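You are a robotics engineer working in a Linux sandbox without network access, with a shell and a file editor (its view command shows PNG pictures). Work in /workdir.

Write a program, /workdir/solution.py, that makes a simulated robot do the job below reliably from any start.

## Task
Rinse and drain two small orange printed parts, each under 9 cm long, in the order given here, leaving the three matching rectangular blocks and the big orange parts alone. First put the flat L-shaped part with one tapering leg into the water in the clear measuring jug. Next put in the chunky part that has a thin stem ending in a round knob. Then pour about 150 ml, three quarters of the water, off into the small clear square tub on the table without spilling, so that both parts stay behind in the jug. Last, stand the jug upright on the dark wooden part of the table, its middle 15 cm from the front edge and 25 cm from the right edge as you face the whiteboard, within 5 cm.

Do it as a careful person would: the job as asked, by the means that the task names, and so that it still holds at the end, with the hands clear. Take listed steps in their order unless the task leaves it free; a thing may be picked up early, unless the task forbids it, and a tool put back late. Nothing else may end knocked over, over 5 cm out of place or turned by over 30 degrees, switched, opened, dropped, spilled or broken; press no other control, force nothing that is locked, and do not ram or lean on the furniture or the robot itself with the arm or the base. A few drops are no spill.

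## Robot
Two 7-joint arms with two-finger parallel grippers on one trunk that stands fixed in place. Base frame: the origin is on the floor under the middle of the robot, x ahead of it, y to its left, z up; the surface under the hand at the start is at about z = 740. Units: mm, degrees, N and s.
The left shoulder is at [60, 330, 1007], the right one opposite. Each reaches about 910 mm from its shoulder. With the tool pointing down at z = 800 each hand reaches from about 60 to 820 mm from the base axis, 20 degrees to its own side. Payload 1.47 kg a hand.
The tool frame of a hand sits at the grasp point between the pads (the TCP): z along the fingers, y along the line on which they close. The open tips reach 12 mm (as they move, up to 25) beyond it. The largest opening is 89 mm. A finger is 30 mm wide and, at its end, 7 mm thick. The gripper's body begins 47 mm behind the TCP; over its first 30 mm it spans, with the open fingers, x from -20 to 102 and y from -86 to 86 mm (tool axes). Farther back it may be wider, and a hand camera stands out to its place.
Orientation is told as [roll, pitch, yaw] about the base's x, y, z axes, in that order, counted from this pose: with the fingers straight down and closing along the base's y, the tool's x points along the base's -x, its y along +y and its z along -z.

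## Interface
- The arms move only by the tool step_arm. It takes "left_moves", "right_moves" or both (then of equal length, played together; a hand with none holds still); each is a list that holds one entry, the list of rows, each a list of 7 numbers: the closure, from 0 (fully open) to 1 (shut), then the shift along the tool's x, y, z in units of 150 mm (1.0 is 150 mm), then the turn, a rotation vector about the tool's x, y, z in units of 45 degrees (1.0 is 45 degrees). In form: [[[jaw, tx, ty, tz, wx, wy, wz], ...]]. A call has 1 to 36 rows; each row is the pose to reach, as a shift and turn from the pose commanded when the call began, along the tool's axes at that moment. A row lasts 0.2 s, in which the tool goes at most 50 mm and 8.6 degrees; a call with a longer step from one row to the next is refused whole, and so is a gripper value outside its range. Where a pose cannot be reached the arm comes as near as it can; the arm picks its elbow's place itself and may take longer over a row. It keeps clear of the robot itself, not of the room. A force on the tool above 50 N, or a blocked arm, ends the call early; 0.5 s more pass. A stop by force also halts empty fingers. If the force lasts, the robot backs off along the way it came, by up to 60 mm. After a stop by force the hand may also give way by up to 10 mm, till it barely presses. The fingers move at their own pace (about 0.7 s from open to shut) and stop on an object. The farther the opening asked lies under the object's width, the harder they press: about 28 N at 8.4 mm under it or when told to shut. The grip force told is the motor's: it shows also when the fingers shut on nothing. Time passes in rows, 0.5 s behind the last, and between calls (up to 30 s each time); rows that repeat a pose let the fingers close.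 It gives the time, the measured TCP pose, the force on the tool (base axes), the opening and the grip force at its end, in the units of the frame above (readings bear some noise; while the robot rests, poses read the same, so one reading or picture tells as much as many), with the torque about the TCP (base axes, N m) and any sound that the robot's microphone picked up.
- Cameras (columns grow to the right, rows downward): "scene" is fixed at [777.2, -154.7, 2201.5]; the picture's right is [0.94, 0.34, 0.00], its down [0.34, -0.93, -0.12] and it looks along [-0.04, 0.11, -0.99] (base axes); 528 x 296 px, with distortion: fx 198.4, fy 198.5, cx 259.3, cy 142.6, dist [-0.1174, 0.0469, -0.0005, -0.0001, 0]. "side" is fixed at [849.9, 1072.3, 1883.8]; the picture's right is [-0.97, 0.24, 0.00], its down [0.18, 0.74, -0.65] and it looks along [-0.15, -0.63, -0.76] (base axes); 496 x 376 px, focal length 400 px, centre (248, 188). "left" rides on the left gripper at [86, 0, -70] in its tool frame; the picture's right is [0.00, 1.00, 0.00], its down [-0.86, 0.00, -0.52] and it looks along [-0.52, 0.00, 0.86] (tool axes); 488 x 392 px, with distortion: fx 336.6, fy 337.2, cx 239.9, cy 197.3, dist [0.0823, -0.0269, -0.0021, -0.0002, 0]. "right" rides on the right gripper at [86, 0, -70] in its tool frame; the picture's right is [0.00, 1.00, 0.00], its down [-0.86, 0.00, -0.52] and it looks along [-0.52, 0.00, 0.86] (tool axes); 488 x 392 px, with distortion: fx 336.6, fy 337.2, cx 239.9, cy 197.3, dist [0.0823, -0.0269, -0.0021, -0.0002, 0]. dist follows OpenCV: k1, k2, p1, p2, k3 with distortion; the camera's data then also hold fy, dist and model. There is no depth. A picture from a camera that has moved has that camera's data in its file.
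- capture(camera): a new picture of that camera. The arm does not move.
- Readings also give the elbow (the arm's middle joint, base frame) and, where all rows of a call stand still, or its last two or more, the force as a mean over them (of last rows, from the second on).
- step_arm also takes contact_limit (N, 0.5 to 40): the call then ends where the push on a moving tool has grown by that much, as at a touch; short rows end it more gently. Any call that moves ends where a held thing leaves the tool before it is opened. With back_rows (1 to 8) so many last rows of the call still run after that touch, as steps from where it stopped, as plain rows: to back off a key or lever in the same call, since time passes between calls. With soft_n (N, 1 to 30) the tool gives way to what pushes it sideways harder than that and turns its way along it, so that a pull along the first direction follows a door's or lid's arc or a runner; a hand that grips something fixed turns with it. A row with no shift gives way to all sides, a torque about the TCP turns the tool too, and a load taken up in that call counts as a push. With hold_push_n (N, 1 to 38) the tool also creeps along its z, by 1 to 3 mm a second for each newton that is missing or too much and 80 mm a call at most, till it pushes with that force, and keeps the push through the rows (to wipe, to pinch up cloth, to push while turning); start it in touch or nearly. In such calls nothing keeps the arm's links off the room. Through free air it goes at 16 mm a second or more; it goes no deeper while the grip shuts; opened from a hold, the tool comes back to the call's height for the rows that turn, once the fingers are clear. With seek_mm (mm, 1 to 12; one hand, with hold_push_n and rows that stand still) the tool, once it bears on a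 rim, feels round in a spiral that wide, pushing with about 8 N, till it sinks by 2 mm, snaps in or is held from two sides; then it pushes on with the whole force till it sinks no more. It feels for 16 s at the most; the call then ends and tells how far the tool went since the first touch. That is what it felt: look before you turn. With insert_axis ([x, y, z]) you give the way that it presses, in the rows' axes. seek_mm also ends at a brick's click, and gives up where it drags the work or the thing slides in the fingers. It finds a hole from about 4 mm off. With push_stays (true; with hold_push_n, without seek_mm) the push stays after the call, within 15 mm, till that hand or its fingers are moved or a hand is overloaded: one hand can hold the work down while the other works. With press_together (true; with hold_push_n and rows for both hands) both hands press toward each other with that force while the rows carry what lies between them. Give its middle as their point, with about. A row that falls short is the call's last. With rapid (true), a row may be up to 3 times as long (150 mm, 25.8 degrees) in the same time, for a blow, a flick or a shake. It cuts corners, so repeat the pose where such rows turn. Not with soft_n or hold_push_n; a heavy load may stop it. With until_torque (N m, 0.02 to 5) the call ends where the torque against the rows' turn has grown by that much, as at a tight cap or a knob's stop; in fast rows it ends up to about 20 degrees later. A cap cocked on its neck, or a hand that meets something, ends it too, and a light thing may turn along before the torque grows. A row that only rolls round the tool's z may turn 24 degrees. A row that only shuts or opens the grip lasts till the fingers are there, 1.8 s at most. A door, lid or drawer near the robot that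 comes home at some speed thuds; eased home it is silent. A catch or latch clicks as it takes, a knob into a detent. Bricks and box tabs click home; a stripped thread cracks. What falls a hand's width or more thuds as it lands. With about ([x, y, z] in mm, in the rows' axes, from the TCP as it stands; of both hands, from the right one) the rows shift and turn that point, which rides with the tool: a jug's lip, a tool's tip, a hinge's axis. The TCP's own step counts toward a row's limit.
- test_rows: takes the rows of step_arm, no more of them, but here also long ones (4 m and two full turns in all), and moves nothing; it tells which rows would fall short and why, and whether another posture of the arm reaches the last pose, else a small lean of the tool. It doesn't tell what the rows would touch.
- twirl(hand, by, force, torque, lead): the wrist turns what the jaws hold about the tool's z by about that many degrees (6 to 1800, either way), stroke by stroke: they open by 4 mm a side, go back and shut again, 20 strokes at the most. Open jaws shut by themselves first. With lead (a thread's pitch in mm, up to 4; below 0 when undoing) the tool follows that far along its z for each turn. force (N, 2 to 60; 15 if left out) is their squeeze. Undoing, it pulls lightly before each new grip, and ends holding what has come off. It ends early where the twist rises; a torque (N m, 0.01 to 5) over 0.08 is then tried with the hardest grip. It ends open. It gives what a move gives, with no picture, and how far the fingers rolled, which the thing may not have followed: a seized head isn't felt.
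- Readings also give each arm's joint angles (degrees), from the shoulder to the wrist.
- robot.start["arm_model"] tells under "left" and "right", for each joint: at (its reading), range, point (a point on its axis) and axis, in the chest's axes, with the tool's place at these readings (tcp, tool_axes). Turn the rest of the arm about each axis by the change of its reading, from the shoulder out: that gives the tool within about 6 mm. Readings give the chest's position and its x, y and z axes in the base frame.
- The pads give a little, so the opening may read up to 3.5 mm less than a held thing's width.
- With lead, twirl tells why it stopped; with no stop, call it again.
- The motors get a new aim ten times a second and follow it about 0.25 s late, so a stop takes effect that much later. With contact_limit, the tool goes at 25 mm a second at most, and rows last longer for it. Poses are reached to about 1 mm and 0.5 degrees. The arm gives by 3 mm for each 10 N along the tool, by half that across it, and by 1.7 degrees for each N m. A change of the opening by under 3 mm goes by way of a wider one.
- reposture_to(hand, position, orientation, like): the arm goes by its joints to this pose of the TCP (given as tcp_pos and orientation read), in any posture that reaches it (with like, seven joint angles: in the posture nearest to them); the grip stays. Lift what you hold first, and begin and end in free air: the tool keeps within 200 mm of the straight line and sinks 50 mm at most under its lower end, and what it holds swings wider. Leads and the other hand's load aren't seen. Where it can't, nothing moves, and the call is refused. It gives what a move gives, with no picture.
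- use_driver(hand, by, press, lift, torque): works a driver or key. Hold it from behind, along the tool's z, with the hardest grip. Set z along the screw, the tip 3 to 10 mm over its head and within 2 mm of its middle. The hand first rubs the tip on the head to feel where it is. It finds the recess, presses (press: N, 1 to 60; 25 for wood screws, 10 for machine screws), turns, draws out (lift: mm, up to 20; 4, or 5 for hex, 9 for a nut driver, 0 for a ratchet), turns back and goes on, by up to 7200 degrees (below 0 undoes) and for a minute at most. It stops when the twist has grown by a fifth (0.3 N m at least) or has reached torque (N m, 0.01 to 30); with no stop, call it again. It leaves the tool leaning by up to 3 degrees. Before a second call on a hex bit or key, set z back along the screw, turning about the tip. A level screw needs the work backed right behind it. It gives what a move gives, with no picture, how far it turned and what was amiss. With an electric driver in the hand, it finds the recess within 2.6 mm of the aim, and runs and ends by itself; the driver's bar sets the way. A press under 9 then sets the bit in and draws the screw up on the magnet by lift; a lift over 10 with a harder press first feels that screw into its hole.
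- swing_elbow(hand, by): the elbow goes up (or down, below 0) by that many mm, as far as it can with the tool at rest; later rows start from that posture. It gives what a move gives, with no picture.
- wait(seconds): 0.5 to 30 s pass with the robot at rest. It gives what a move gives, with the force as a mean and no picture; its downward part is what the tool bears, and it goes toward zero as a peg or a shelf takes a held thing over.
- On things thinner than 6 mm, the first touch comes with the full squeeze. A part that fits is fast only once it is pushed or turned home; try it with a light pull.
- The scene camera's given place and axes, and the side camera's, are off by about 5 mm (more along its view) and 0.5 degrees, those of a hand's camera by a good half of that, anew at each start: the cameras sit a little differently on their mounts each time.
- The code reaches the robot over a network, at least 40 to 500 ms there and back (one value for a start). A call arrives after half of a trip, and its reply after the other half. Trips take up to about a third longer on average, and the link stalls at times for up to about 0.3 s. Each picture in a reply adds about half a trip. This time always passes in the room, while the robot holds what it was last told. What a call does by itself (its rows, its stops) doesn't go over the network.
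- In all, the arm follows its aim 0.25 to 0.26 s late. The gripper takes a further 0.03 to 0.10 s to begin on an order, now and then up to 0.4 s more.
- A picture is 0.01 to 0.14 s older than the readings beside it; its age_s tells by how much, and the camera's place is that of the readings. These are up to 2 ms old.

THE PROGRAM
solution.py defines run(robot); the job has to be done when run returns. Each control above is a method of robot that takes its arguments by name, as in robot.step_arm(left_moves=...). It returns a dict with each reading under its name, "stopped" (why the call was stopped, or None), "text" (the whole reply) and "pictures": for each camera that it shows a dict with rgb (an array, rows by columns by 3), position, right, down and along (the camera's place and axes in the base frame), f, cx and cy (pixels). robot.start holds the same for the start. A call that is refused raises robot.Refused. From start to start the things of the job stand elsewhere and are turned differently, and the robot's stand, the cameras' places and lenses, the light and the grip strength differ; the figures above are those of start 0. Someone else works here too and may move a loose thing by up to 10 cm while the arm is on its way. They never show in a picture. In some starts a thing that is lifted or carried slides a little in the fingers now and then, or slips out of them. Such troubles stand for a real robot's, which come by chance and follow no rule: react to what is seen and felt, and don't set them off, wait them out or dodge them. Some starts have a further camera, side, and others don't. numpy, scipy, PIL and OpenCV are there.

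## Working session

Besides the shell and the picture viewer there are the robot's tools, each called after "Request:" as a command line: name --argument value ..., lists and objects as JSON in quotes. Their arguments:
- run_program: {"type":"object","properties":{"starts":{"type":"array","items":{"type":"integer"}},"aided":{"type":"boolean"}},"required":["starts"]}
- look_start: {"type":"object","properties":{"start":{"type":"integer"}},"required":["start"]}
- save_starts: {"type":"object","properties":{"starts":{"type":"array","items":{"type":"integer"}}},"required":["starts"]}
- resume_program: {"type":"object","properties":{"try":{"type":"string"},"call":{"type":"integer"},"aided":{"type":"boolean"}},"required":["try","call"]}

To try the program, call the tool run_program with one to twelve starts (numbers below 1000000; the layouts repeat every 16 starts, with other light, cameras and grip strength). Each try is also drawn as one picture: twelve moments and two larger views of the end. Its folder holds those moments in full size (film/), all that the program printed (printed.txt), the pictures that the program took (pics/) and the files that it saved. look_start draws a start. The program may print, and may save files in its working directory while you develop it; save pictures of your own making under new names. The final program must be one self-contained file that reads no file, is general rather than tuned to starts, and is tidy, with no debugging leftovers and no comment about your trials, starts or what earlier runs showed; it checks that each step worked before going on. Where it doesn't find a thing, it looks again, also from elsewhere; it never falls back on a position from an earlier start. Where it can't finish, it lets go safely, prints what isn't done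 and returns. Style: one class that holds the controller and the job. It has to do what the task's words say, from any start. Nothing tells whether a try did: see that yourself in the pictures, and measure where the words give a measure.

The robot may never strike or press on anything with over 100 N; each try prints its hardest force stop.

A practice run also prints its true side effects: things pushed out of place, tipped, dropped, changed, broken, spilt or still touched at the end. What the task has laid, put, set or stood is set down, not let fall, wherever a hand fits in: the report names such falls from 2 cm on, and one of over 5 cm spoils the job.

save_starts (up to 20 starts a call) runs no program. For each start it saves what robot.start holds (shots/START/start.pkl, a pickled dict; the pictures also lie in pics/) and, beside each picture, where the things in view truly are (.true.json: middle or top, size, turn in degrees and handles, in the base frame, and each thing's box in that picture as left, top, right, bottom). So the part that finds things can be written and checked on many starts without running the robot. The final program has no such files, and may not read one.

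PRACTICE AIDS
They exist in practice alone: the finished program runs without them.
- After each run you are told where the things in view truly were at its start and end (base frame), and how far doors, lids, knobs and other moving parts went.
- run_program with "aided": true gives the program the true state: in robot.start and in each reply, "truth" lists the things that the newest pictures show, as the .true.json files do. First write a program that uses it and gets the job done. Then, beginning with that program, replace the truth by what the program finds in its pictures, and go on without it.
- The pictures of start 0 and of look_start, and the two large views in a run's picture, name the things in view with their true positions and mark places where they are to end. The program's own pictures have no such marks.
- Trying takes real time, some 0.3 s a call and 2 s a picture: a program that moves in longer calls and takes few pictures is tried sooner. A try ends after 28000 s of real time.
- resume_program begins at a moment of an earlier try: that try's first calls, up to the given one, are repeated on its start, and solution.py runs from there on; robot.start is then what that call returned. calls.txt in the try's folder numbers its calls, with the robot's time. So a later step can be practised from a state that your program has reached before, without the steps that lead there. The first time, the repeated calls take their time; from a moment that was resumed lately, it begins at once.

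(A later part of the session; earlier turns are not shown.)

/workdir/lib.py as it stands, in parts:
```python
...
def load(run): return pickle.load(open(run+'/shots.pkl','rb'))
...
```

View /workdir/v/s.png

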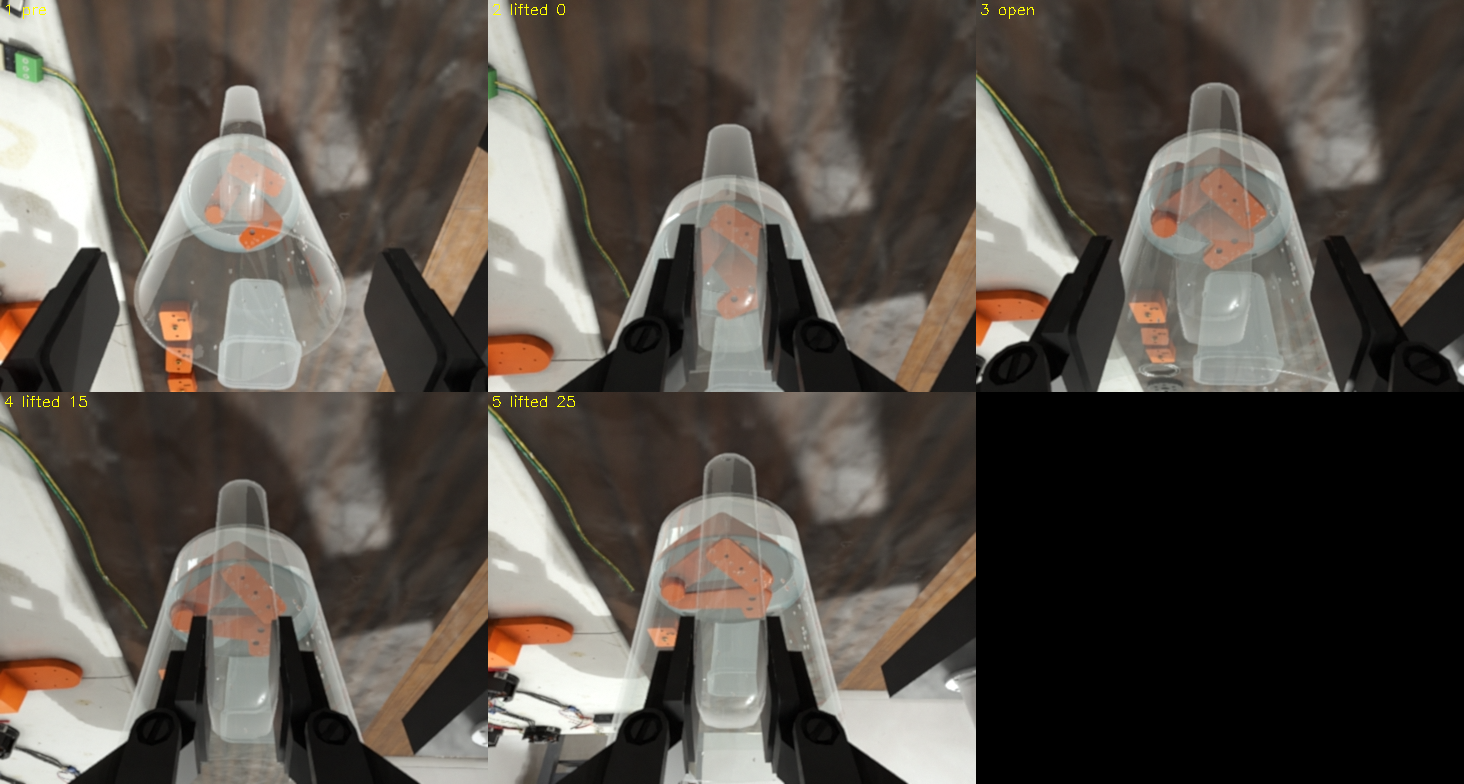

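```bash
cd /workdir; ls; ls src runs; cat src/a_head.py src/b_cam.py src/c_motion.py; nproc; free -g
```

```text
base.py
base2.py
cam.py
ex1.py
ex2.py
ex3.py
ex4.py
ex5.py
ex6.py
kin.py
lib.py
mont.py
pics
runs
shots
show.py
solution.py
src
start0
t1.py
t2.py
t3.py
t4.py
v
runs:
002_start0
003_start0
004_start0
005_start0
006_start0
007_start0
008_start0

src:
a_head.py
b_cam.py
c_motion.py
d_moves.py
f_pourplan.py
z_dev.py
"""Rinse two printed parts in a measuring jug, pour most of the water off and stand the jug aside.

Lengths are in mm, angles in degrees and forces in N. A pose is a 4 x 4 matrix in the base frame.
"""
import itertools

import cv2
import numpy as np
from scipy.ndimage import map_coordinates
from scipy.optimize import minimize
from scipy.spatial import ConvexHull
from scipy.spatial.transform import Rotation

HANDS = ("left", "right")
TABLE_Z = 740.0
TRAVEL_Z = 1010.0                       # the tool crosses the table at this height or above
UP = np.array([0.0, 0.0, 1.0])

# The hand, in its tool frame.
ZERO_ORIENTATION = np.diag([-1.0, 1.0, -1.0])
CAMERA_PLACE = np.array([86.0, 0.0, -70.0])
CAMERA_AXES = np.array([[0.0, 1.0, 0.0], [-0.855, 0.0, -0.518], [-0.518, 0.0, 0.855]])
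FULL_OPENING = 89.0
FINGER_TIP = 25.0
FINGER_HALF_WIDTH = 15.0

# The jug, from the middle of its foot, with x toward the spout.
JUG_HEIGHT = 143.0
JUG_RIM_RADIUS = 58.5
JUG_FOOT_RADIUS = 50.0
JUG_LIP = np.array([70.0, 0.0, JUG_HEIGHT])
HANDLE_GRIP = np.array([-70.0, 0.0, 133.0])
HANDLE_WIDTH = 21.5
CARRY_TILT = 20.0                       # carried a little tipped, the jug twists the grip far less
MOST_TILT = 81.0
TUB_HEIGHT = 85.0
TUB_TOP_Z = TABLE_Z + TUB_HEIGHT


def unit(vector):
    vector = np.asarray(vector, float)
    return vector / np.linalg.norm(vector)


def turn(axis, degrees):
    """The pose that only turns, about "x", "y" or "z"."""
    pose = np.eye(4)
    pose[:3, :3] = Rotation.from_euler(axis, degrees, degrees=True).as_matrix()
    return pose


def shift(vector):
    """The pose that only shifts."""
    pose = np.eye(4)
    pose[:len(vector), 3] = vector
    return pose


def standing(x, y, yaw):
    """The pose of a thing that stands on the table."""
    return shift([x, y, TABLE_Z]) @ turn("z", yaw)


def apply(pose, points):
    return np.asarray(points, float) @ pose[:3, :3].T + pose[:3, 3]


def heading(vector):
    return float(np.degrees(np.arctan2(vector[1], vector[0])))


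def wrap(degrees):
    return (degrees + 180.0) % 360.0 - 180.0


def gap(a, b):
    """The distance and the angle between two poses."""
    angle = Rotation.from_matrix(a[:3, :3].T @ b[:3, :3]).magnitude()
    return float(np.linalg.norm(a[:3, 3] - b[:3, 3])), float(np.degrees(angle))


def blend(a, b, share):
    """The pose that share of the straight way from a to b."""
    twist = Rotation.from_matrix(a[:3, :3].T @ b[:3, :3]).as_rotvec()
    pose = shift(a[:3, 3] + share * (b[:3, 3] - a[:3, 3]))
    pose[:3, :3] = a[:3, :3] @ Rotation.from_rotvec(share * twist).as_matrix()
    return pose


def tool_pose(place, azimuth, lean=0.0):
    """Fingers down, then leaned toward the azimuth, with the hand camera on that side."""
    return shift(place) @ turn("z", azimuth) @ turn("y", -lean) @ turn("x", 180)


def viewing_pose(eye, target, azimuth):
    """The tool pose whose camera looks from eye at target, the picture's top toward the azimuth."""
    along = unit(np.subtract(target, eye))
    right = unit(np.cross(along, turn("z", azimuth)[:3, 0]))
    pose = np.eye(4)
    pose[:3, :3] = np.column_stack([right, np.cross(along, right), along]) @ CAMERA_AXES
    pose[:3, :3] = Rotation.from_matrix(pose[:3, :3]).as_matrix()
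    pose[:3, 3] = eye - pose[:3, :3] @ CAMERA_PLACE
    return pose


def lip_pose(lip, azimuth, tilt):
    """The jug's pose with its lip at a place, tipped toward the azimuth."""
    return shift(lip) @ turn("z", azimuth) @ turn("y", tilt) @ shift(-JUG_LIP)


def pouring_pose(tub, azimuth, tilt):
    """The tipped jug with its lip over the tub, as low as its wall allows."""
    height = np.interp(tilt, [20, 35, 45, 55, 62, 75], [155, 90, 60, 42, 33, 28])
    lip = tub[:3, 3] + UP * (TUB_HEIGHT + height) - 8.0 * turn("z", azimuth)[:3, 0]
    return lip_pose(lip, azimuth, tilt)


def lifting_path(jug):
    """Jug poses: tipped about the front of its foot, then raised above the tub's height."""
    toe = np.array([JUG_FOOT_RADIUS, 0.0, 0.0])
    tipped = [shift(UP * tilt / 8) @ jug @ shift(toe) @ turn("y", tilt) @ shift(-toe)
              for tilt in np.linspace(0, CARRY_TILT, 4)]
    return tipped + [shift(UP * rise) @ tipped[-1] for rise in (55, 110)]


def carrying_path(start, end, swing, steps=8):
    """Jug poses from start to end, turning by swing about the vertical."""
    unturned = shift(end[:3, 3]) @ turn("z", -swing) @ shift(-end[:3, 3]) @ end
    path = []
    for share in np.linspace(0, 1, steps + 1):
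        pose = blend(start, unturned, share)
        pose[:3, :3] = turn("z", share * swing)[:3, :3] @ pose[:3, :3]
        path.append(pose)
    return path


def project(picture, points):
    """Pixels of points in the base frame."""
    axes = np.array([picture["right"], picture["down"], picture["along"]])
    local = (np.asarray(points, float) - picture["position"]) @ axes.T
    depth = np.maximum(local[..., 2], 1e-3)
    x, y = np.clip(local[..., 0] / depth, -1.5, 1.5), np.clip(local[..., 1] / depth, -1.2, 1.2)
    k1, k2, p1, p2, k3 = picture.get("dist", np.zeros(5))
    r = x * x + y * y
    radial = 1 + r * (k1 + r * (k2 + r * k3))
    u = x * radial + 2 * p1 * x * y + p2 * (r + 2 * x * x)
    v = y * radial + p1 * (r + 2 * y * y) + 2 * p2 * x * y
    return np.stack([u * picture["f"] + picture["cx"], v * picture.get("fy", picture["f"]) + picture["cy"]], -1)


def on_level(picture, pixel, height):
    """The point at a height that a pixel shows."""
    lens = np.array([[picture["f"], 0, picture["cx"]], [0, picture.get("fy", picture["f"]), picture["cy"]], [0, 0, 1]])
    x, y = cv2.undistortPoints(np.array([[pixel]], float), lens, np.array(picture.get("dist", np.zeros(5))))[0, 0]
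    ray = x * np.array(picture["right"]) + y * np.array(picture["down"]) + picture["along"]
    return picture["position"] + ray * (height - picture["position"][2]) / ray[2]


class JugRinser:
    """The controller of both arms and the job that it does."""

    def __init__(self, robot):
        self.robot = robot
        self.readings = robot.start
        self.models = robot.start["arm_model"]
        self.chest = np.array(robot.start["chest position"], float)
        self.closure = {hand: 0.0 for hand in HANDS}
        self.jug = self.tub = self.goal = None

    # ------------------------------------------------------------------ readings

    def pose(self, hand):
        pose = shift(self.readings[hand + "_tcp_pos"])
        angles = self.readings[hand + "_orientation"]
        pose[:3, :3] = Rotation.from_euler("xyz", angles, degrees=True).as_matrix() @ ZERO_ORIENTATION
        return pose

    def joints(self, hand):
        return np.array(self.readings[hand + "_joint angles"], float)

    def opening(self, hand):
        return self.readings[hand + "_gripper_width"]

    def weigh(self, hand, seconds):
        """The mean downward force on the tool."""
        self.readings = self.robot.wait(seconds=seconds)
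        return -self.readings[hand + "_mean force"][2]

    def outward(self, hand, place):
        """The azimuth from the arm's shoulder to a place."""
        return heading(place[:2] - (self.chest + self.models[hand]["point"][0])[:2])

    # ------------------------------------------------------------------ kinematics

    def forward(self, hand, joints):
        """Tool places, tool axes, joint places and joint axes for rows of joint angles."""
        model, count = self.models[hand], len(joints)
        rotation, offset = np.tile(np.eye(3), (count, 1, 1)), np.tile(self.chest, (count, 1))
        places, axes = np.empty((count, 7, 3)), np.empty((count, 7, 3))
        for j in range(7):
            axis, point = unit(model["axis"][j]), np.array(model["point"][j])
            places[:, j], axes[:, j] = rotation @ point + offset, rotation @ axis
            cross = np.cross(np.eye(3), axis)
            angle = np.radians(joints[:, j] - model["at"][j])[:, None, None]
            rotation = rotation @ (np.eye(3) + np.sin(angle) * cross + (1 - np.cos(angle)) * (cross @ cross))
            offset = places[:, j] - rotation @ point
        return rotation @ model["tcp"] + offset, rotation @ np.transpose(model["tool_axes"]), places, axes

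    def solve(self, hand, poses, joints, rounds, centring=0.0):
        """Brings each row of joint angles to its pose. Gives the angles and their strain."""
        low, high = np.transpose(self.models[hand]["range"])
        for left in range(rounds, -1, -1):
            tcp, tool, places, axes = self.forward(hand, joints)
            twist = Rotation.from_matrix(poses[..., :3, :3] @ tool.transpose(0, 2, 1)).as_rotvec()
            error = np.hstack([(poses[..., :3, 3] - tcp) / 250, twist])
            if left == 0:
                break
            jacobian = np.concatenate([np.cross(axes, tcp[:, None] - places) / 250, axes], 2)
            inverse = jacobian @ np.linalg.inv(jacobian.transpose(0, 2, 1) @ jacobian + 2e-3 * np.eye(6))
            pull = -centring * (left > 5) * ((2 * joints - low - high) / (high - low)) ** 3
            step = pull + np.einsum("nij,nj->ni", inverse, error - np.einsum("nij,ni->nj", jacobian, pull))
            step /= np.maximum(1, np.abs(step).max(1, keepdims=True) / 0.35)
            joints = np.clip(joints + np.degrees(step), low, high)
        missed = np.linalg.norm(error, axis=1) > 0.012
        return joints, self.strain(hand, joints, places) + 10.0 * missed

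    def strain(self, hand, joints, places):
        """How near postures are to a limit or a collision: 0 is at ease, 1 is too near."""
        low, high = np.transpose(self.models[hand]["range"])
        elbow, wrist, flange = places[:, 3], places[:, 5], places[:, 6]
        links = np.stack([elbow, (elbow + wrist) / 2, wrist, flange], 1)
        others = self.forward(self.other(hand), self.joints(self.other(hand))[None])[2][0]
        terms = [(35 - np.minimum(joints - low, high - joints).min(1)) / 27,
                 (62 - joints[:, 3]) / 27, (joints[:, 3] - 138) / 24,
                 (35 - joints[:, 5]) / 75, (np.abs(joints[:, 2]) - 25) / 70,
                 (1100 - elbow[:, 2]) / 150, (TABLE_Z + 150 - wrist[:, 2]) / 55,
                 (200 - np.linalg.norm(links[..., :2], axis=2).min(1)) / 70,
                 (200 - np.linalg.norm(links[:, :, None] - others[:2], axis=3).min((1, 2))) / 50]
        for thing, radius, height in ((self.tub, 55, TUB_HEIGHT), (self.jug, 70, JUG_HEIGHT)):
            if thing is not None:
                aside = np.linalg.norm(links[..., :2] - thing[:2, 3], axis=2) - radius
                above = links[..., 2] - TABLE_Z - height
                terms.append((95 - np.hypot(np.maximum(aside, 0), np.maximum(above, 0)).min(1)) / 30)
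        terms = np.maximum(terms, 0)
        return np.linalg.norm(terms, ord=4, axis=0)

    def postures(self, hand, poses, tries=8):
        """Several postures for each pose, from spread guesses. Gives angles and strains by pose."""
        sense = np.sign(self.models[hand]["axis"][0][2])
        seeds = np.array([[0, 15, 0, 100, roll, 60, spin] for roll, spin in
                          ((0, 0), (0, 120), (0, -120), (60, -110), (-60, 110), (60, 60), (-60, -60), (0, 0))], float)
        seeds[-1] = self.joints(hand)
        joints = np.tile(seeds, (len(poses), 1, 1))
        for rows, pose in zip(joints, poses):
            rows[:-1, 0] = sense * self.outward(hand, pose[:3, 3] - 200 * pose[:3, 2])
        joints, strain = self.solve(hand, np.repeat(poses, len(seeds), 0), joints.reshape(-1, 7), 30, centring=0.2)
        return joints.reshape(len(poses), -1, 7), strain.reshape(len(poses), -1)

    def track(self, hand, joints, paths):
        """Follows one path of poses from each posture. Gives the last angles and the worst strain."""
        worst = np.zeros(len(joints))
        for poses in np.swapaxes(paths, 0, 1):
            joints, strain = self.solve(hand, poses, joints, 5)
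            worst = np.maximum(worst, strain)
        return joints, worst

    @staticmethod
    def other(hand):
        return HANDS[hand == "left"]

2
               total        used        free      shared  buff/cache   available
Mem:               3           0           3           0           0           3
Swap:              0           0           0
```

```bash
cd /workdir; cat src/d_moves.py src/f_pourplan.py src/z_dev.py t4.py; cat lib.py show.py mont.py
```

```text
    # ------------------------------------------------------------------ moving

    def rows(self, hand, poses):
        """The rows of step_arm that lead through poses."""
        back = np.linalg.inv(self.pose(hand))
        steps = [back @ pose for pose in poses]
        return [[self.closure[hand], *(step[:3, 3] / 150).tolist(),
                 *(Rotation.from_matrix(step[:3, :3]).as_rotvec(degrees=True) / 45).tolist()] for step in steps]

    def step(self, hand, poses, **options):
        """One call of step_arm. Gives why it was stopped, or None."""
        self.readings = self.robot.step_arm(**{hand + "_moves": [self.rows(hand, poses)]}, **options)
        return self.readings["stopped"]

    def move(self, hand, path, speed=220.0, spin=38.0, **options):
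        """Goes through the poses of path, easing in and out. Gives why it was stopped, or None."""
        path = [self.pose(hand), *path]
        gaps = np.array([gap(a, b) for a, b in zip(path, path[1:])])
        times = np.r_[0, np.cumsum((gaps / [speed, spin]).max(1) + 1e-6)]
        calls = int(max(times[-1] / 6.4, gaps[:, 1].sum() / 170)) + 1
        count = int(np.ceil(times[-1] / calls / 0.2)) + 3
        pace = np.minimum(4, np.minimum(np.arange(1, count + 1), np.arange(count, 0, -1)))
        for call in range(calls):
            moments = (call + np.cumsum(pace) / pace.sum()) * times[-1] / calls
            places = np.minimum(np.interp(moments, times, np.arange(len(path))), len(path) - 1 - 1e-9)
            poses = [blend(path[int(at)], path[int(at) + 1], at % 1) for at in places]
            stopped = self.step(hand, poses, **options)
            distance, angle = gap(self.pose(hand), poses[-1])
            if stopped or distance > 12 or angle > 4:
                return stopped or "the arm fell short"
        return None

    def set_opening(self, hand, width):
        self.closure[hand] = float(np.clip(1 - width / FULL_OPENING, 0, 1))
        self.step(hand, [self.pose(hand)])
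        return self.opening(hand)

    def rise(self, hand):
        pose = self.pose(hand)
        if pose[2, 3] < TRAVEL_Z - 15:
            self.move(hand, [shift(UP * (TRAVEL_Z - pose[2, 3])) @ pose])

    def travel(self, hand, pose, joints=None):
        """Crosses the table to a pose, at travel height and into an easy posture. Tells whether it got there."""
        high = shift(UP * max(0.0, TRAVEL_Z - pose[2, 3])) @ pose
        self.rise(hand)
        if joints is None:
            options, strains = (a[0] for a in self.postures(hand, [pose]))
            joints = options[np.argmin(strains + np.abs(options - self.joints(hand)).max(1) / 1000)]
        line = [blend(self.pose(hand), high, share) for share in np.linspace(0, 1, 9)[1:]]
        if self.solve(hand, high, joints[None], 8)[1][0] > 5:
            return False
        end, strain = self.track(hand, self.joints(hand)[None], np.array([line + [pose]]))
        if strain[0] > 0.9 or np.abs(end[0] - joints).max() > 20:
            angles = Rotation.from_matrix(high[:3, :3] @ ZERO_ORIENTATION).as_euler("xyz", degrees=True)
            like = self.solve(hand, high, joints[None], 8)[0][0]
            try:
                self.readings = self.robot.reposture_to(hand=hand, position=high[:3, 3].tolist(),
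                                                        orientation=angles.tolist(), like=like.tolist())
            except self.robot.Refused:
                if strain[0] > 5:
                    return False
        path = [p for p in (high, pose) if max(gap(self.pose(hand), p)) > 2]
        return not path or self.move(hand, path) is None

    # ------------------------------------------------------------------ planning the pour

    def plan_pour(self):
        """Ways to hold the jug and pour, the easiest first, each good for the whole path."""
        plans = []
        yaw, lift = heading(self.jug[:3, 0]), lifting_path(self.jug)
        swings = np.arange(-260, 261, 20)
        carries = np.array([self.path_to_pour(lift[-1], swing) for swing in swings])
        for hand, lean in itertools.product(HANDS, (0,)):
            grip = tool_pose(HANDLE_GRIP, 180, lean)
            approach = self.handle_approach(self.jug @ grip)
            joints, strains = (a[0] for a in self.postures(hand, approach[:1]))
            order = np.argsort(strains)
            distinct = [i for n, i in enumerate(order) if strains[i] < 1
                        and all(np.abs(joints[i] - joints[k]).max() > 25 for k in order[:n])]
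            for start in joints[distinct]:
                lifted, strain = self.track(hand, start[None], np.array([approach + [p @ grip for p in lift]]))
                poured, worst = self.track(hand, np.repeat(lifted, len(swings), 0), carries @ grip)
                worst = np.maximum(worst, strain)
                costs = worst + np.abs(swings) / 900
                for i in np.argsort(costs)[:3]:
                    if worst[i] < 1:
                        back = self.track(hand, poured[i][None], (carries[i, :-8:-1] @ grip)[None])[0][0]
                        rest = self.plan_standing(hand, grip, carries[i, -7], back)
                        plans.append(dict(hand=hand, grip=grip, joints=start, azimuth=yaw + swings[i],
                                          swing=swings[i], cost=costs[i] + max(0, rest[0] - worst[i]),
                                          lean=lean,worst=worst[i],rest=rest[0],rs=rest[1]))
        return sorted(plans, key=lambda plan: plan["cost"])

    def path_to_pour(self, start, swing):
        azimuth = heading(start[:3, 0]) + swing
        tipping = [pouring_pose(self.tub, azimuth, tilt) for tilt in np.linspace(CARRY_TILT, MOST_TILT, 7)]
        return carrying_path(start, tipping[0], swing)[:-1] + tipping

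    @staticmethod
    def handle_approach(grasp):
        """Tool poses from travel height to the handle."""
        behind = grasp @ shift([0, 0, -55])
        return [shift(UP * (TRAVEL_Z - behind[2, 3])) @ behind, behind, grasp]

    def plan_standing(self, hand, grip, start, joints):
        """The easiest turn on the way from start to the goal. Gives its cost, the turn and the path."""
        swings = np.arange(-160, 161, 20)
        paths, costs = [], np.abs(swings) / 900
        for i, swing in enumerate(swings):
            end = standing(*self.goal, heading(start[:3, 0]) + swing) @ shift([7, 0, 0])
            paths.append(carrying_path(start, shift(UP * 112) @ end, swing) + [end])
            handle = apply(end, HANDLE_GRIP)
            costs[i] += np.linalg.norm(handle[:2] - self.tub[:2, 3]) < 85
        tools = np.array([list(np.array(path) @ grip) + self.handle_approach(path[-1] @ grip)[1::-1] for path in paths])
        kept, self.jug = self.jug, None
        costs += self.track(hand, np.tile(joints, (len(swings), 1)), tools)[1]
        self.jug = kept
        best = np.argmin(costs)
        return costs[best], swings[best], paths[best]


import pickle, time as _time
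np.set_printoptions(precision=1, suppress=True, linewidth=170)
class Dev(JugRinser):
    def __init__(s, robot):
        super().__init__(robot); s.shots=[]; s.known={}; s.note(robot.start)
    def note(s, rep):
        for t in rep.get('truth') or []: s.known[t['name']]=t
    def T(s, name):
        s.note(s.readings); return next(t for n,t in s.known.items() if name in n)
    def true_jug(s):
        j=s.T('jug'); return standing(*j['centre'][:2], j['yaw']+180)@shift([15,0,0])
    def true_tub(s):
        t=s.T('tub'); return standing(*t['centre'][:2], t['yaw'])
    def record(s, cam, rep, tag):
        s.note(rep); pic=dict(rep['pictures'][cam])
        pic.update(tag=tag, cam=cam, truth=rep.get('truth'), readings={k:v for k,v in s.readings.items() if k not in('pictures','truth','text','arm_model')})
        s.shots.append(pic); s.dump(); return pic
    def snap(s, cam, tag=''):
        return s.record(cam, s.robot.capture(camera=cam), tag)
    def dump(s): pickle.dump(s.shots, open('shots.pkl','wb'))
import pickle,json,time,sys
exec(open('src/a_head.py').read()+open('src/c_motion.py').read()+open('src/f_pourplan.py').read())
np.set_printoptions(precision=0,suppress=True,linewidth=170)
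def setup(s):
    class R: start=pickle.load(open(f'shots/{s}/start.pkl','rb'))
    c=JugRinser(R); T={t['name']:t for t in json.load(open(f'shots/{s}/pics/000_scene.true.json'))['things']}
    j=T['measuring jug']; c.jug=standing(*j['centre'][:2],j['yaw']+180)@shift([15,0,0]); t=T['empty parts tub']; c.tub=standing(*t['centre'][:2],t['yaw'])
    w=T['work table']['top']; c.goal=np.array([w[0]-343,w[1]-360])
    c.readings['left_joint angles']=[-30,0,0,110,0,70,0]; c.readings['right_joint angles']=[-30,0,0,110,0,70,0]
    return c
def show(tag,c):
    t=time.time(); P=c.plan_pour()
    print(tag,len(P),'%.1fs'%(time.time()-t),*([P[0]['hand'],P[0]['lean'],P[0]['joints'],'az',round(wrap(P[0]['azimuth'])),'swing',P[0]['swing'],P[0]['rs'],'worst %.2f rest %.2f'%(P[0]['worst'],P[0]['rest'])] if P else []))
if __name__=='__main__':
  for s in range(16): show(s,setup(s))
  for s in(3,6):
    for yaw in range(0,360,30):
        c=setup(s); c.jug=standing(*c.jug[:2,3],yaw); show(f's{s} yaw{yaw}',c)
for _f in('base.py','kin.py','base2.py','cam.py'): exec(open('/workdir/'+_f).read())
from mont import mont
import json
np.set_printoptions(precision=1,suppress=True,linewidth=170)
def load(run): return pickle.load(open(run+'/shots.pkl','rb'))
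def plane(v,o,ex,ey,xr,yr,s=3,grid=10):
    xs=np.arange(xr[0],xr[1],1/s); ys=np.arange(yr[0],yr[1],1/s)
    P=np.array(o,float)+xs[None,:,None]*np.array(ex,float)+ys[:,None,None]*np.array(ey,float)
    uv=v.project(P).astype(np.float32)
    im=cv2.remap(v.rgb[...,::-1].copy(),uv[...,0],uv[...,1],cv2.INTER_CUBIC)
    if grid:
        for x in range(int(np.ceil(xr[0]/grid))*grid,xr[1],grid):
            for y in range(int(np.ceil(yr[0]/grid))*grid,yr[1],grid):
                cv2.circle(im,(int((x-xr[0])*s),int((y-yr[0])*s)),2 if x==0 or y==0 else 1,(0,255,0) if x%50==0 or y%50==0 else (255,128,0),-1)
        for x in range(int(np.ceil(xr[0]/50))*50,xr[1],50): cv2.putText(im,str(x),(int((x-xr[0])*s),im.shape[0]-4),0,0.45,(0,255,255))
        for y in range(int(np.ceil(yr[0]/50))*50,yr[1],50): cv2.putText(im,str(y),(0,int((y-yr[0])*s)),0,0.45,(0,255,255))
    return im
import sys,pickle,cv2
from mont import mont
S=pickle.load(open(sys.argv[1]+'/shots.pkl','rb'))
cols=int(sys.argv[2]); sc=float(sys.argv[3]); idx=[int(i) for i in sys.argv[4:]] or range(len(S))
mont([S[i]['rgb'][...,::-1].copy() for i in idx],'v/s.png',cols,sc,[f"{i} {S[i].get('tag','')}" for i in idx])
import sys,cv2,numpy as np
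def mont(files,out,cols,scale=1.0,labels=None):
    ims=[cv2.imread(f) if isinstance(f,str) else f for f in files]
    ims=[cv2.resize(i,None,fx=scale,fy=scale,interpolation=cv2.INTER_CUBIC if scale>1 else cv2.INTER_AREA) for i in ims]
    h=max(i.shape[0] for i in ims);w=max(i.shape[1] for i in ims)
    rows=(len(ims)+cols-1)//cols
    M=np.zeros((rows*h,cols*w,3),np.uint8)
    for k,i in enumerate(ims):
        r,c=divmod(k,cols)
        M[r*h:r*h+i.shape[0],c*w:c*w+i.shape[1]]=i
        lab=labels[k] if labels else str(k)
        cv2.putText(M,lab,(c*w+3,r*h+14),0,0.5,(0,255,255),1)
    cv2.imwrite(out,M)
if __name__=='__main__':
    mont(sys.argv[4:],sys.argv[1],int(sys.argv[2]),float(sys.argv[3]),[f.split('/')[-1][:-4] if 'shots' not in f else f.split('/')[1] for f in sys.argv[4:]])
```

```bash
cd /workdir; python3 mont.py v/a.png 4 0.9 $(for i in $(seq 0 15); do echo shots/$i/pics/000_scene.png; done); ls shots/0/pics shots/1/pics shots/2/pics; python3 - <<'E'
import json
for s in range(16):
    T={t['name']:t for t in json.load(open(f'shots/{s}/pics/000_scene.true.json'))['things']}
    if s==0: print(list(T)); print(T['measuring jug'])
    f=lambda n:[round(x) for x in T[n]['centre'][:2]]+[round(T[n]['yaw'])]
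    print(s,T['work table']['top'][:2],'jug',f('measuring jug'),'tub',f('empty parts tub'),'L',f('printed gripper finger'),'T',f('printed pivot arm'))
E
```

```text
shots/0/pics:
000_left.json
000_left.png
000_left.true.json
000_right.json
000_right.png
000_right.true.json
000_scene.json
000_scene.png
000_scene.true.json
000_side.json
000_side.png
000_side.true.json

shots/1/pics:
000_left.json
000_left.png
000_left.true.json
000_right.json
000_right.png
000_right.true.json
000_scene.json
000_scene.png
000_scene.true.json
000_side.json
000_side.png
000_side.true.json

shots/2/pics:
000_left.json
000_left.png
000_left.true.json
000_right.json
000_right.png
000_right.true.json
000_scene.json
000_scene.png
000_scene.true.json
000_side.json
000_side.png
000_side.true.json
['printed gripper finger', 'measuring jug', 'printed pivot arm', 'empty parts tub', 'work table']
{'name': 'measuring jug', 'centre': [482.0, -25.0, 812.0], 'size': [173.0, 120.0, 145.0], 'yaw': -90.0, 'tilt': 0, 'foot_top_z': [740.0, 885.0], 'handles': [[482.0, -105.0, 820.0]], 'box': [219, 119, 237, 144]}
0 [763.0, 190.0] jug [482, -25, -90] tub [457, 135, -2] L [684, 448, -92] T [679, 2, -21]
1 [713.0, 190.0] jug [432, -25, -90] tub [383, 285, -147] L [669, 512, -177] T [762, -38, 78]
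2 [763.0, 90.0] jug [482, -125, -90] tub [423, 162, -146] L [672, 304, -131] T [770, -200, -118]
3 [813.0, 90.0] jug [532, -125, -90] tub [487, 163, -13] L [761, 242, 118] T [745, -25, -159]
4 [763.0, 90.0] jug [462, -121, 135] tub [415, 41, -6] L [666, 213, -8] T [694, -127, -103]
5 [763.0, 90.0] jug [482, -125, -90] tub [467, 218, 82] L [699, 187, -64] T [762, -188, 162]
6 [712.0, -10.0] jug [432, -225, -90] tub [393, 84, -141] L [674, 323, -8] T [832, -274, 11]
7 [762.0, 190.0] jug [483, -25, -90] tub [453, 117, -75] L [744, 389, 132] T [695, 46, -23]
8 [713.0, 90.0] jug [420, -119, 128] tub [396, 66, -51] L [608, 322, 4] T [849, -128, -90]
9 [763.0, 140.0] jug [482, -75, -90] tub [448, 229, -80] L [715, 346, -152] T [690, -33, -141]
10 [763.0, 90.0] jug [482, -125, -90] tub [421, 183, -121] L [754, 336, -80] T [786, -158, -105]
11 [762.0, 190.0] jug [483, -25, -90] tub [444, 191, -16] L [626, 292, 179] T [813, -64, -29]
12 [713.0, 140.0] jug [432, -75, -90] tub [404, 84, 169] L [647, 353, 132] T [789, -96, 154]
13 [713.0, 190.0] jug [418, 3, 67] tub [370, 160, 179] L [629, 372, 6] T [658, 18, 23]
14 [713.0, 90.0] jug [425, -120, 62] tub [398, 228, -49] L [663, 214, 150] T [632, -116, 12]
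15 [812.0, 140.0] jug [533, -75, -90] tub [464, 86, 137] L [747, 271, 29] T [826, -111, 98]
```

View /workdir/v/a.png

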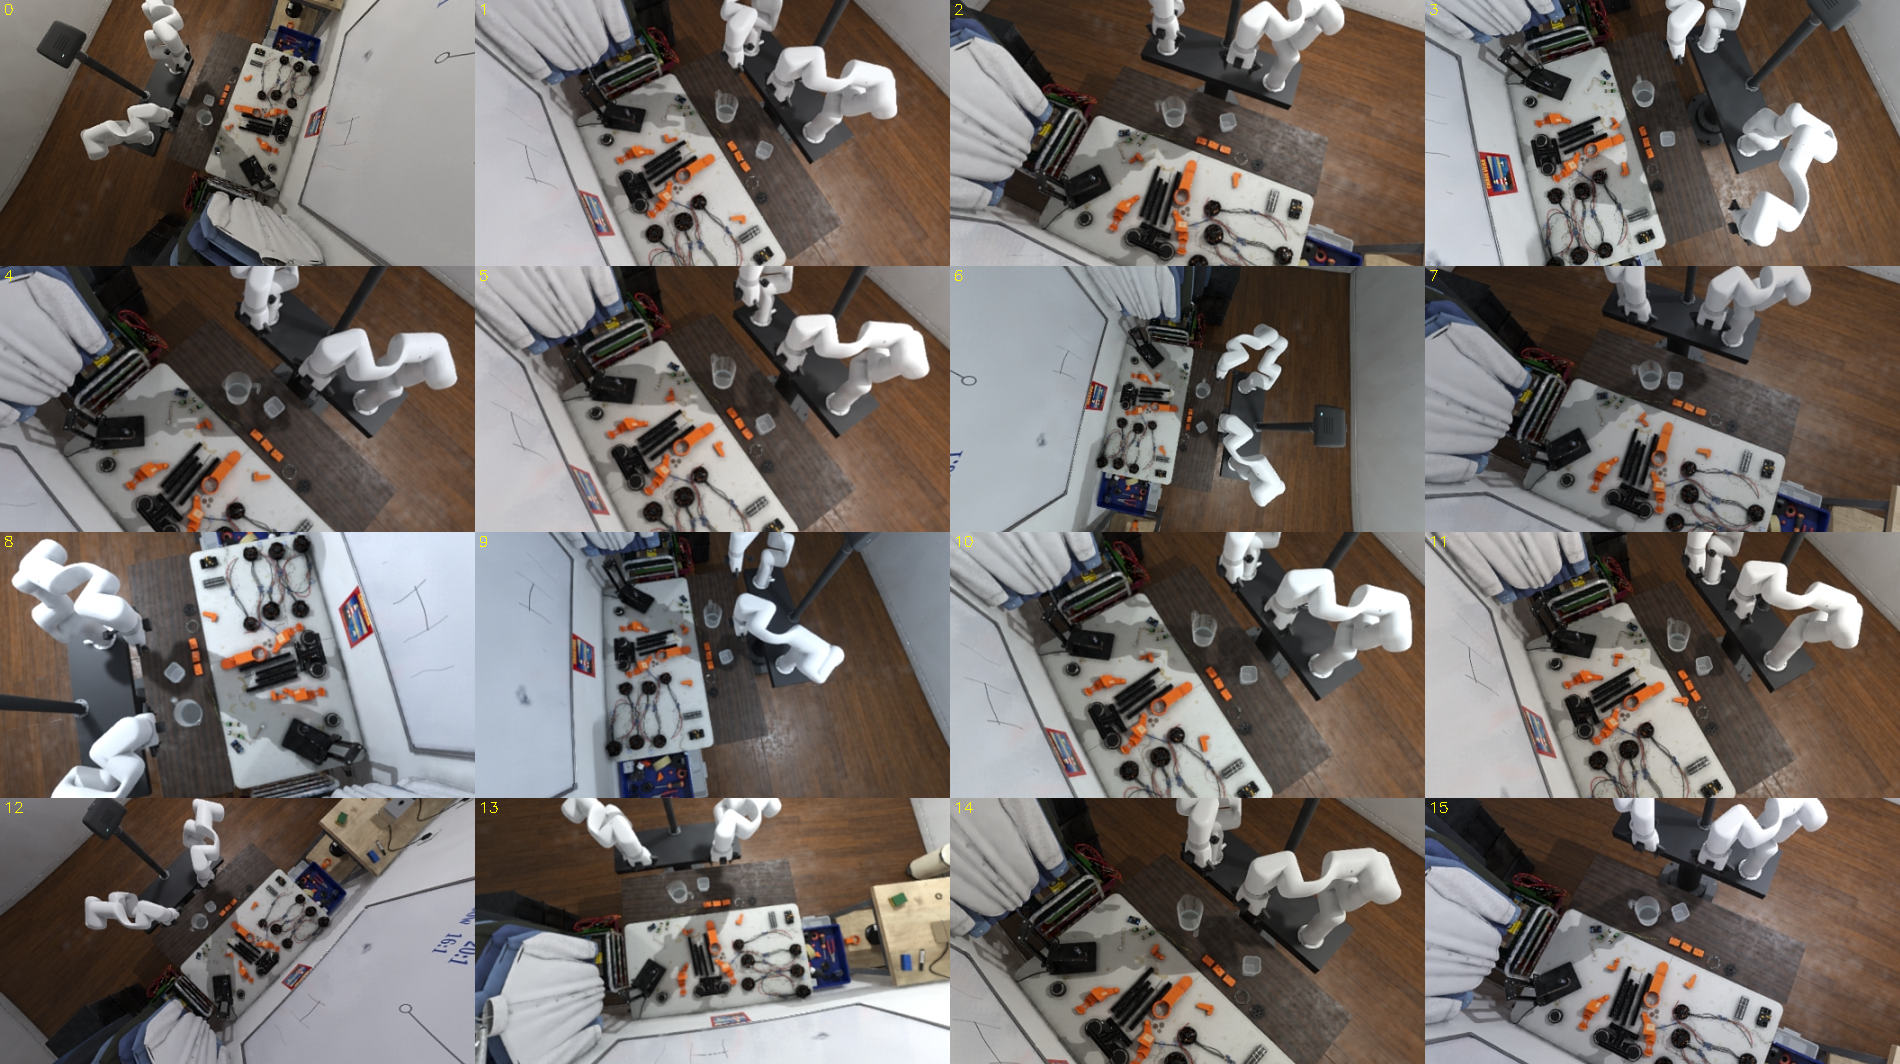

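```bash
cd /workdir; sed -i 's/HANDLE_GRIP = np.array(\[-70.0, 0.0, 133.0\])/HANDLE_GRIP = np.array([-78.0, 0.0, 130.0])/' src/a_head.py; sed -i 's/itertools.product(HANDS, (0,))/itertools.product(HANDS, (-25,))/' src/f_pourplan.py; python3 t4.py
```

```text
0 3 1.7s right -25 [ 20.  -6.  -2. 121.  27.  60.  95.] az 130 swing 40 0 worst 0.10 rest 0.00
1 3 2.4s left -25 [ 61.  47. -12.  41.  -7. 112. -40.] az 90 swing 0 120 worst 0.77 rest 0.13
2 3 1.5s right -25 [  5. -10.  -2. 123.  27.  67.  83.] az 130 swing 40 0 worst 0.20 rest 0.00
3 2 1.3s right -25 [  8.  -0.  -4. 113.  27.  68.  83.] az 130 swing 40 0 worst 0.80 rest 0.35
4 6 3.3s right -25 [ 46.  -7.   5. 120. -26.  71. -75.] az -45 swing 0 -40 worst 0.00 rest 0.04
5 0 0.6s
6 3 1.6s right -25 [-11. -18.  -1. 130.  25.  75.  70.] az 110 swing 20 0 worst 0.25 rest 0.20
7 3 1.5s right -25 [ 20.  -6.  -2. 121.  27.  60.  95.] az 130 swing 40 0 worst 0.00 rest 0.00
8 6 3.7s right -25 [ 49.  -8.   6. 120. -24.  77. -66.] az -52 swing 0 -60 worst 0.00 rest 0.07
9 0 0.6s
10 3 1.5s right -25 [  5. -10.  -2. 123.  27.  67.  83.] az 130 swing 40 0 worst 0.64 rest 0.00
11 1 0.9s right -25 [ 20.  -6.  -2. 121.  27.  60.  95.] az -30 swing 240 -20 worst 0.54 rest 0.50
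12 3 1.2s right -25 [ 10. -18.   2. 132.  28.  64.  90.] az 110 swing 20 20 worst 0.21 rest 0.02
13 3 1.6s left -25 [ 24.  -3.  -3. 116.  26.  70.  78.] az -113 swing 0 0 worst 0.05 rest 0.00
14 4 2.3s left -25 [39. 12. -6. 98. 28. 70. 85.] az -98 swing 20 0 worst 0.14 rest 0.10
15 3 1.5s right -25 [ 14.   1.  -5. 112.  27.  65.  88.] az 130 swing 40 0 worst 0.00 rest 0.00
s3 yaw0 3 1.8s left -25 [  44.    9.   14.  105.  -28.   56. -109.] az 40 swing 40 -40 worst 0.00 rest 0.04
s3 yaw30 6 3.5s left -25 [ 53.  30.  11.  73. -31.  81. -81.] az 50 swing 20 -60 worst 0.04 rest 0.07
s3 yaw60 0 0.5s
s3 yaw90 2 1.2s right -25 [  8.  -0.  -4. 113.  27.  68.  83.] az 130 swing 40 0 worst 0.80 rest 0.35
s3 yaw120 0 0.5s
s3 yaw150 2 1.1s right -25 [  1.  47.  20.  43.   4. 109.  48.] az 130 swing -20 0 worst 0.83 rest 0.35
s3 yaw180 0 0.2s
s3 yaw210 0 0.3s
s3 yaw240 3 1.6s left -25 [29. 34. -7. 66. 29. 84. 79.] az -120 swing 0 20 worst 0.10 rest 0.07
s3 yaw270 4 2.0s left -25 [ 38.  11. -10. 101.  28.  59. 105.] az -110 swing -20 0 worst 0.06 rest 0.05
s3 yaw300 3 2.7s left -25 [ 29.  -1.   9. 120.  15.  39. 147.] az -60 swing 0 -40 worst 0.81 rest 0.04
s3 yaw330 6 3.3s right -25 [ 16.  -8.  28. 121. -24.  60. -95.] az -30 swing 0 -40 worst 0.96 rest 0.31
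s6 yaw0 3 2.1s left -25 [ 58.  19.  16.  91. -32.  67. -95.] az 60 swing 60 -100 worst 0.36 rest 0.40
s6 yaw30 3 2.2s left -25 [ 67.  49.  17.  41. -37.  98. -74.] az 30 swing 0 -60 worst 0.79 rest 0.40
s6 yaw60 3 1.4s right -25 [-33. -42.  18. 147.  39.  72.  89.] az 120 swing 60 0 worst 0.95 rest 0.68
s6 yaw90 3 1.4s right -25 [-11. -18.  -1. 130.  25.  75.  70.] az 110 swing 20 0 worst 0.25 rest 0.20
s6 yaw120 3 1.5s right -25 [ -4.   1.  -3. 109.  20.  86.  49.] az 120 swing 0 0 worst 0.01 rest 0.00
s6 yaw150 3 1.5s right -25 [ 3. 15. -2. 90. 13. 97. 30.] az 130 swing -20 0 worst 0.00 rest 0.00
s6 yaw180 3 1.5s right -25 [ 12.  25.  -0.  76.   5. 104.  12.] az 120 swing -60 0 worst 0.00 rest 0.00
s6 yaw210 3 1.5s right -25 [ 22.  26.   0.  74.  -4. 105.  -8.] az 130 swing -80 0 worst 0.00 rest 0.00
s6 yaw240 6 2.8s left -25 [45. 25. -8. 80. 30. 74. 89.] az -120 swing 0 20 worst 0.10 rest 0.06
s6 yaw270 9 4.6s left -25 [ 53.   7.  -9. 108.  25.  50. 120.] az -130 swing -40 20 worst 0.04 rest 0.04
s6 yaw300 3 1.9s right -25 [ 43. -14.   4. 126. -24.  76. -66.] az -60 swing 0 -60 worst 0.14 rest 0.07
s6 yaw330 6 2.7s left -25 [  50.    3.   14.  114.  -21.   44. -133.] az 70 swing 100 -120 worst 0.26 rest 0.41
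```

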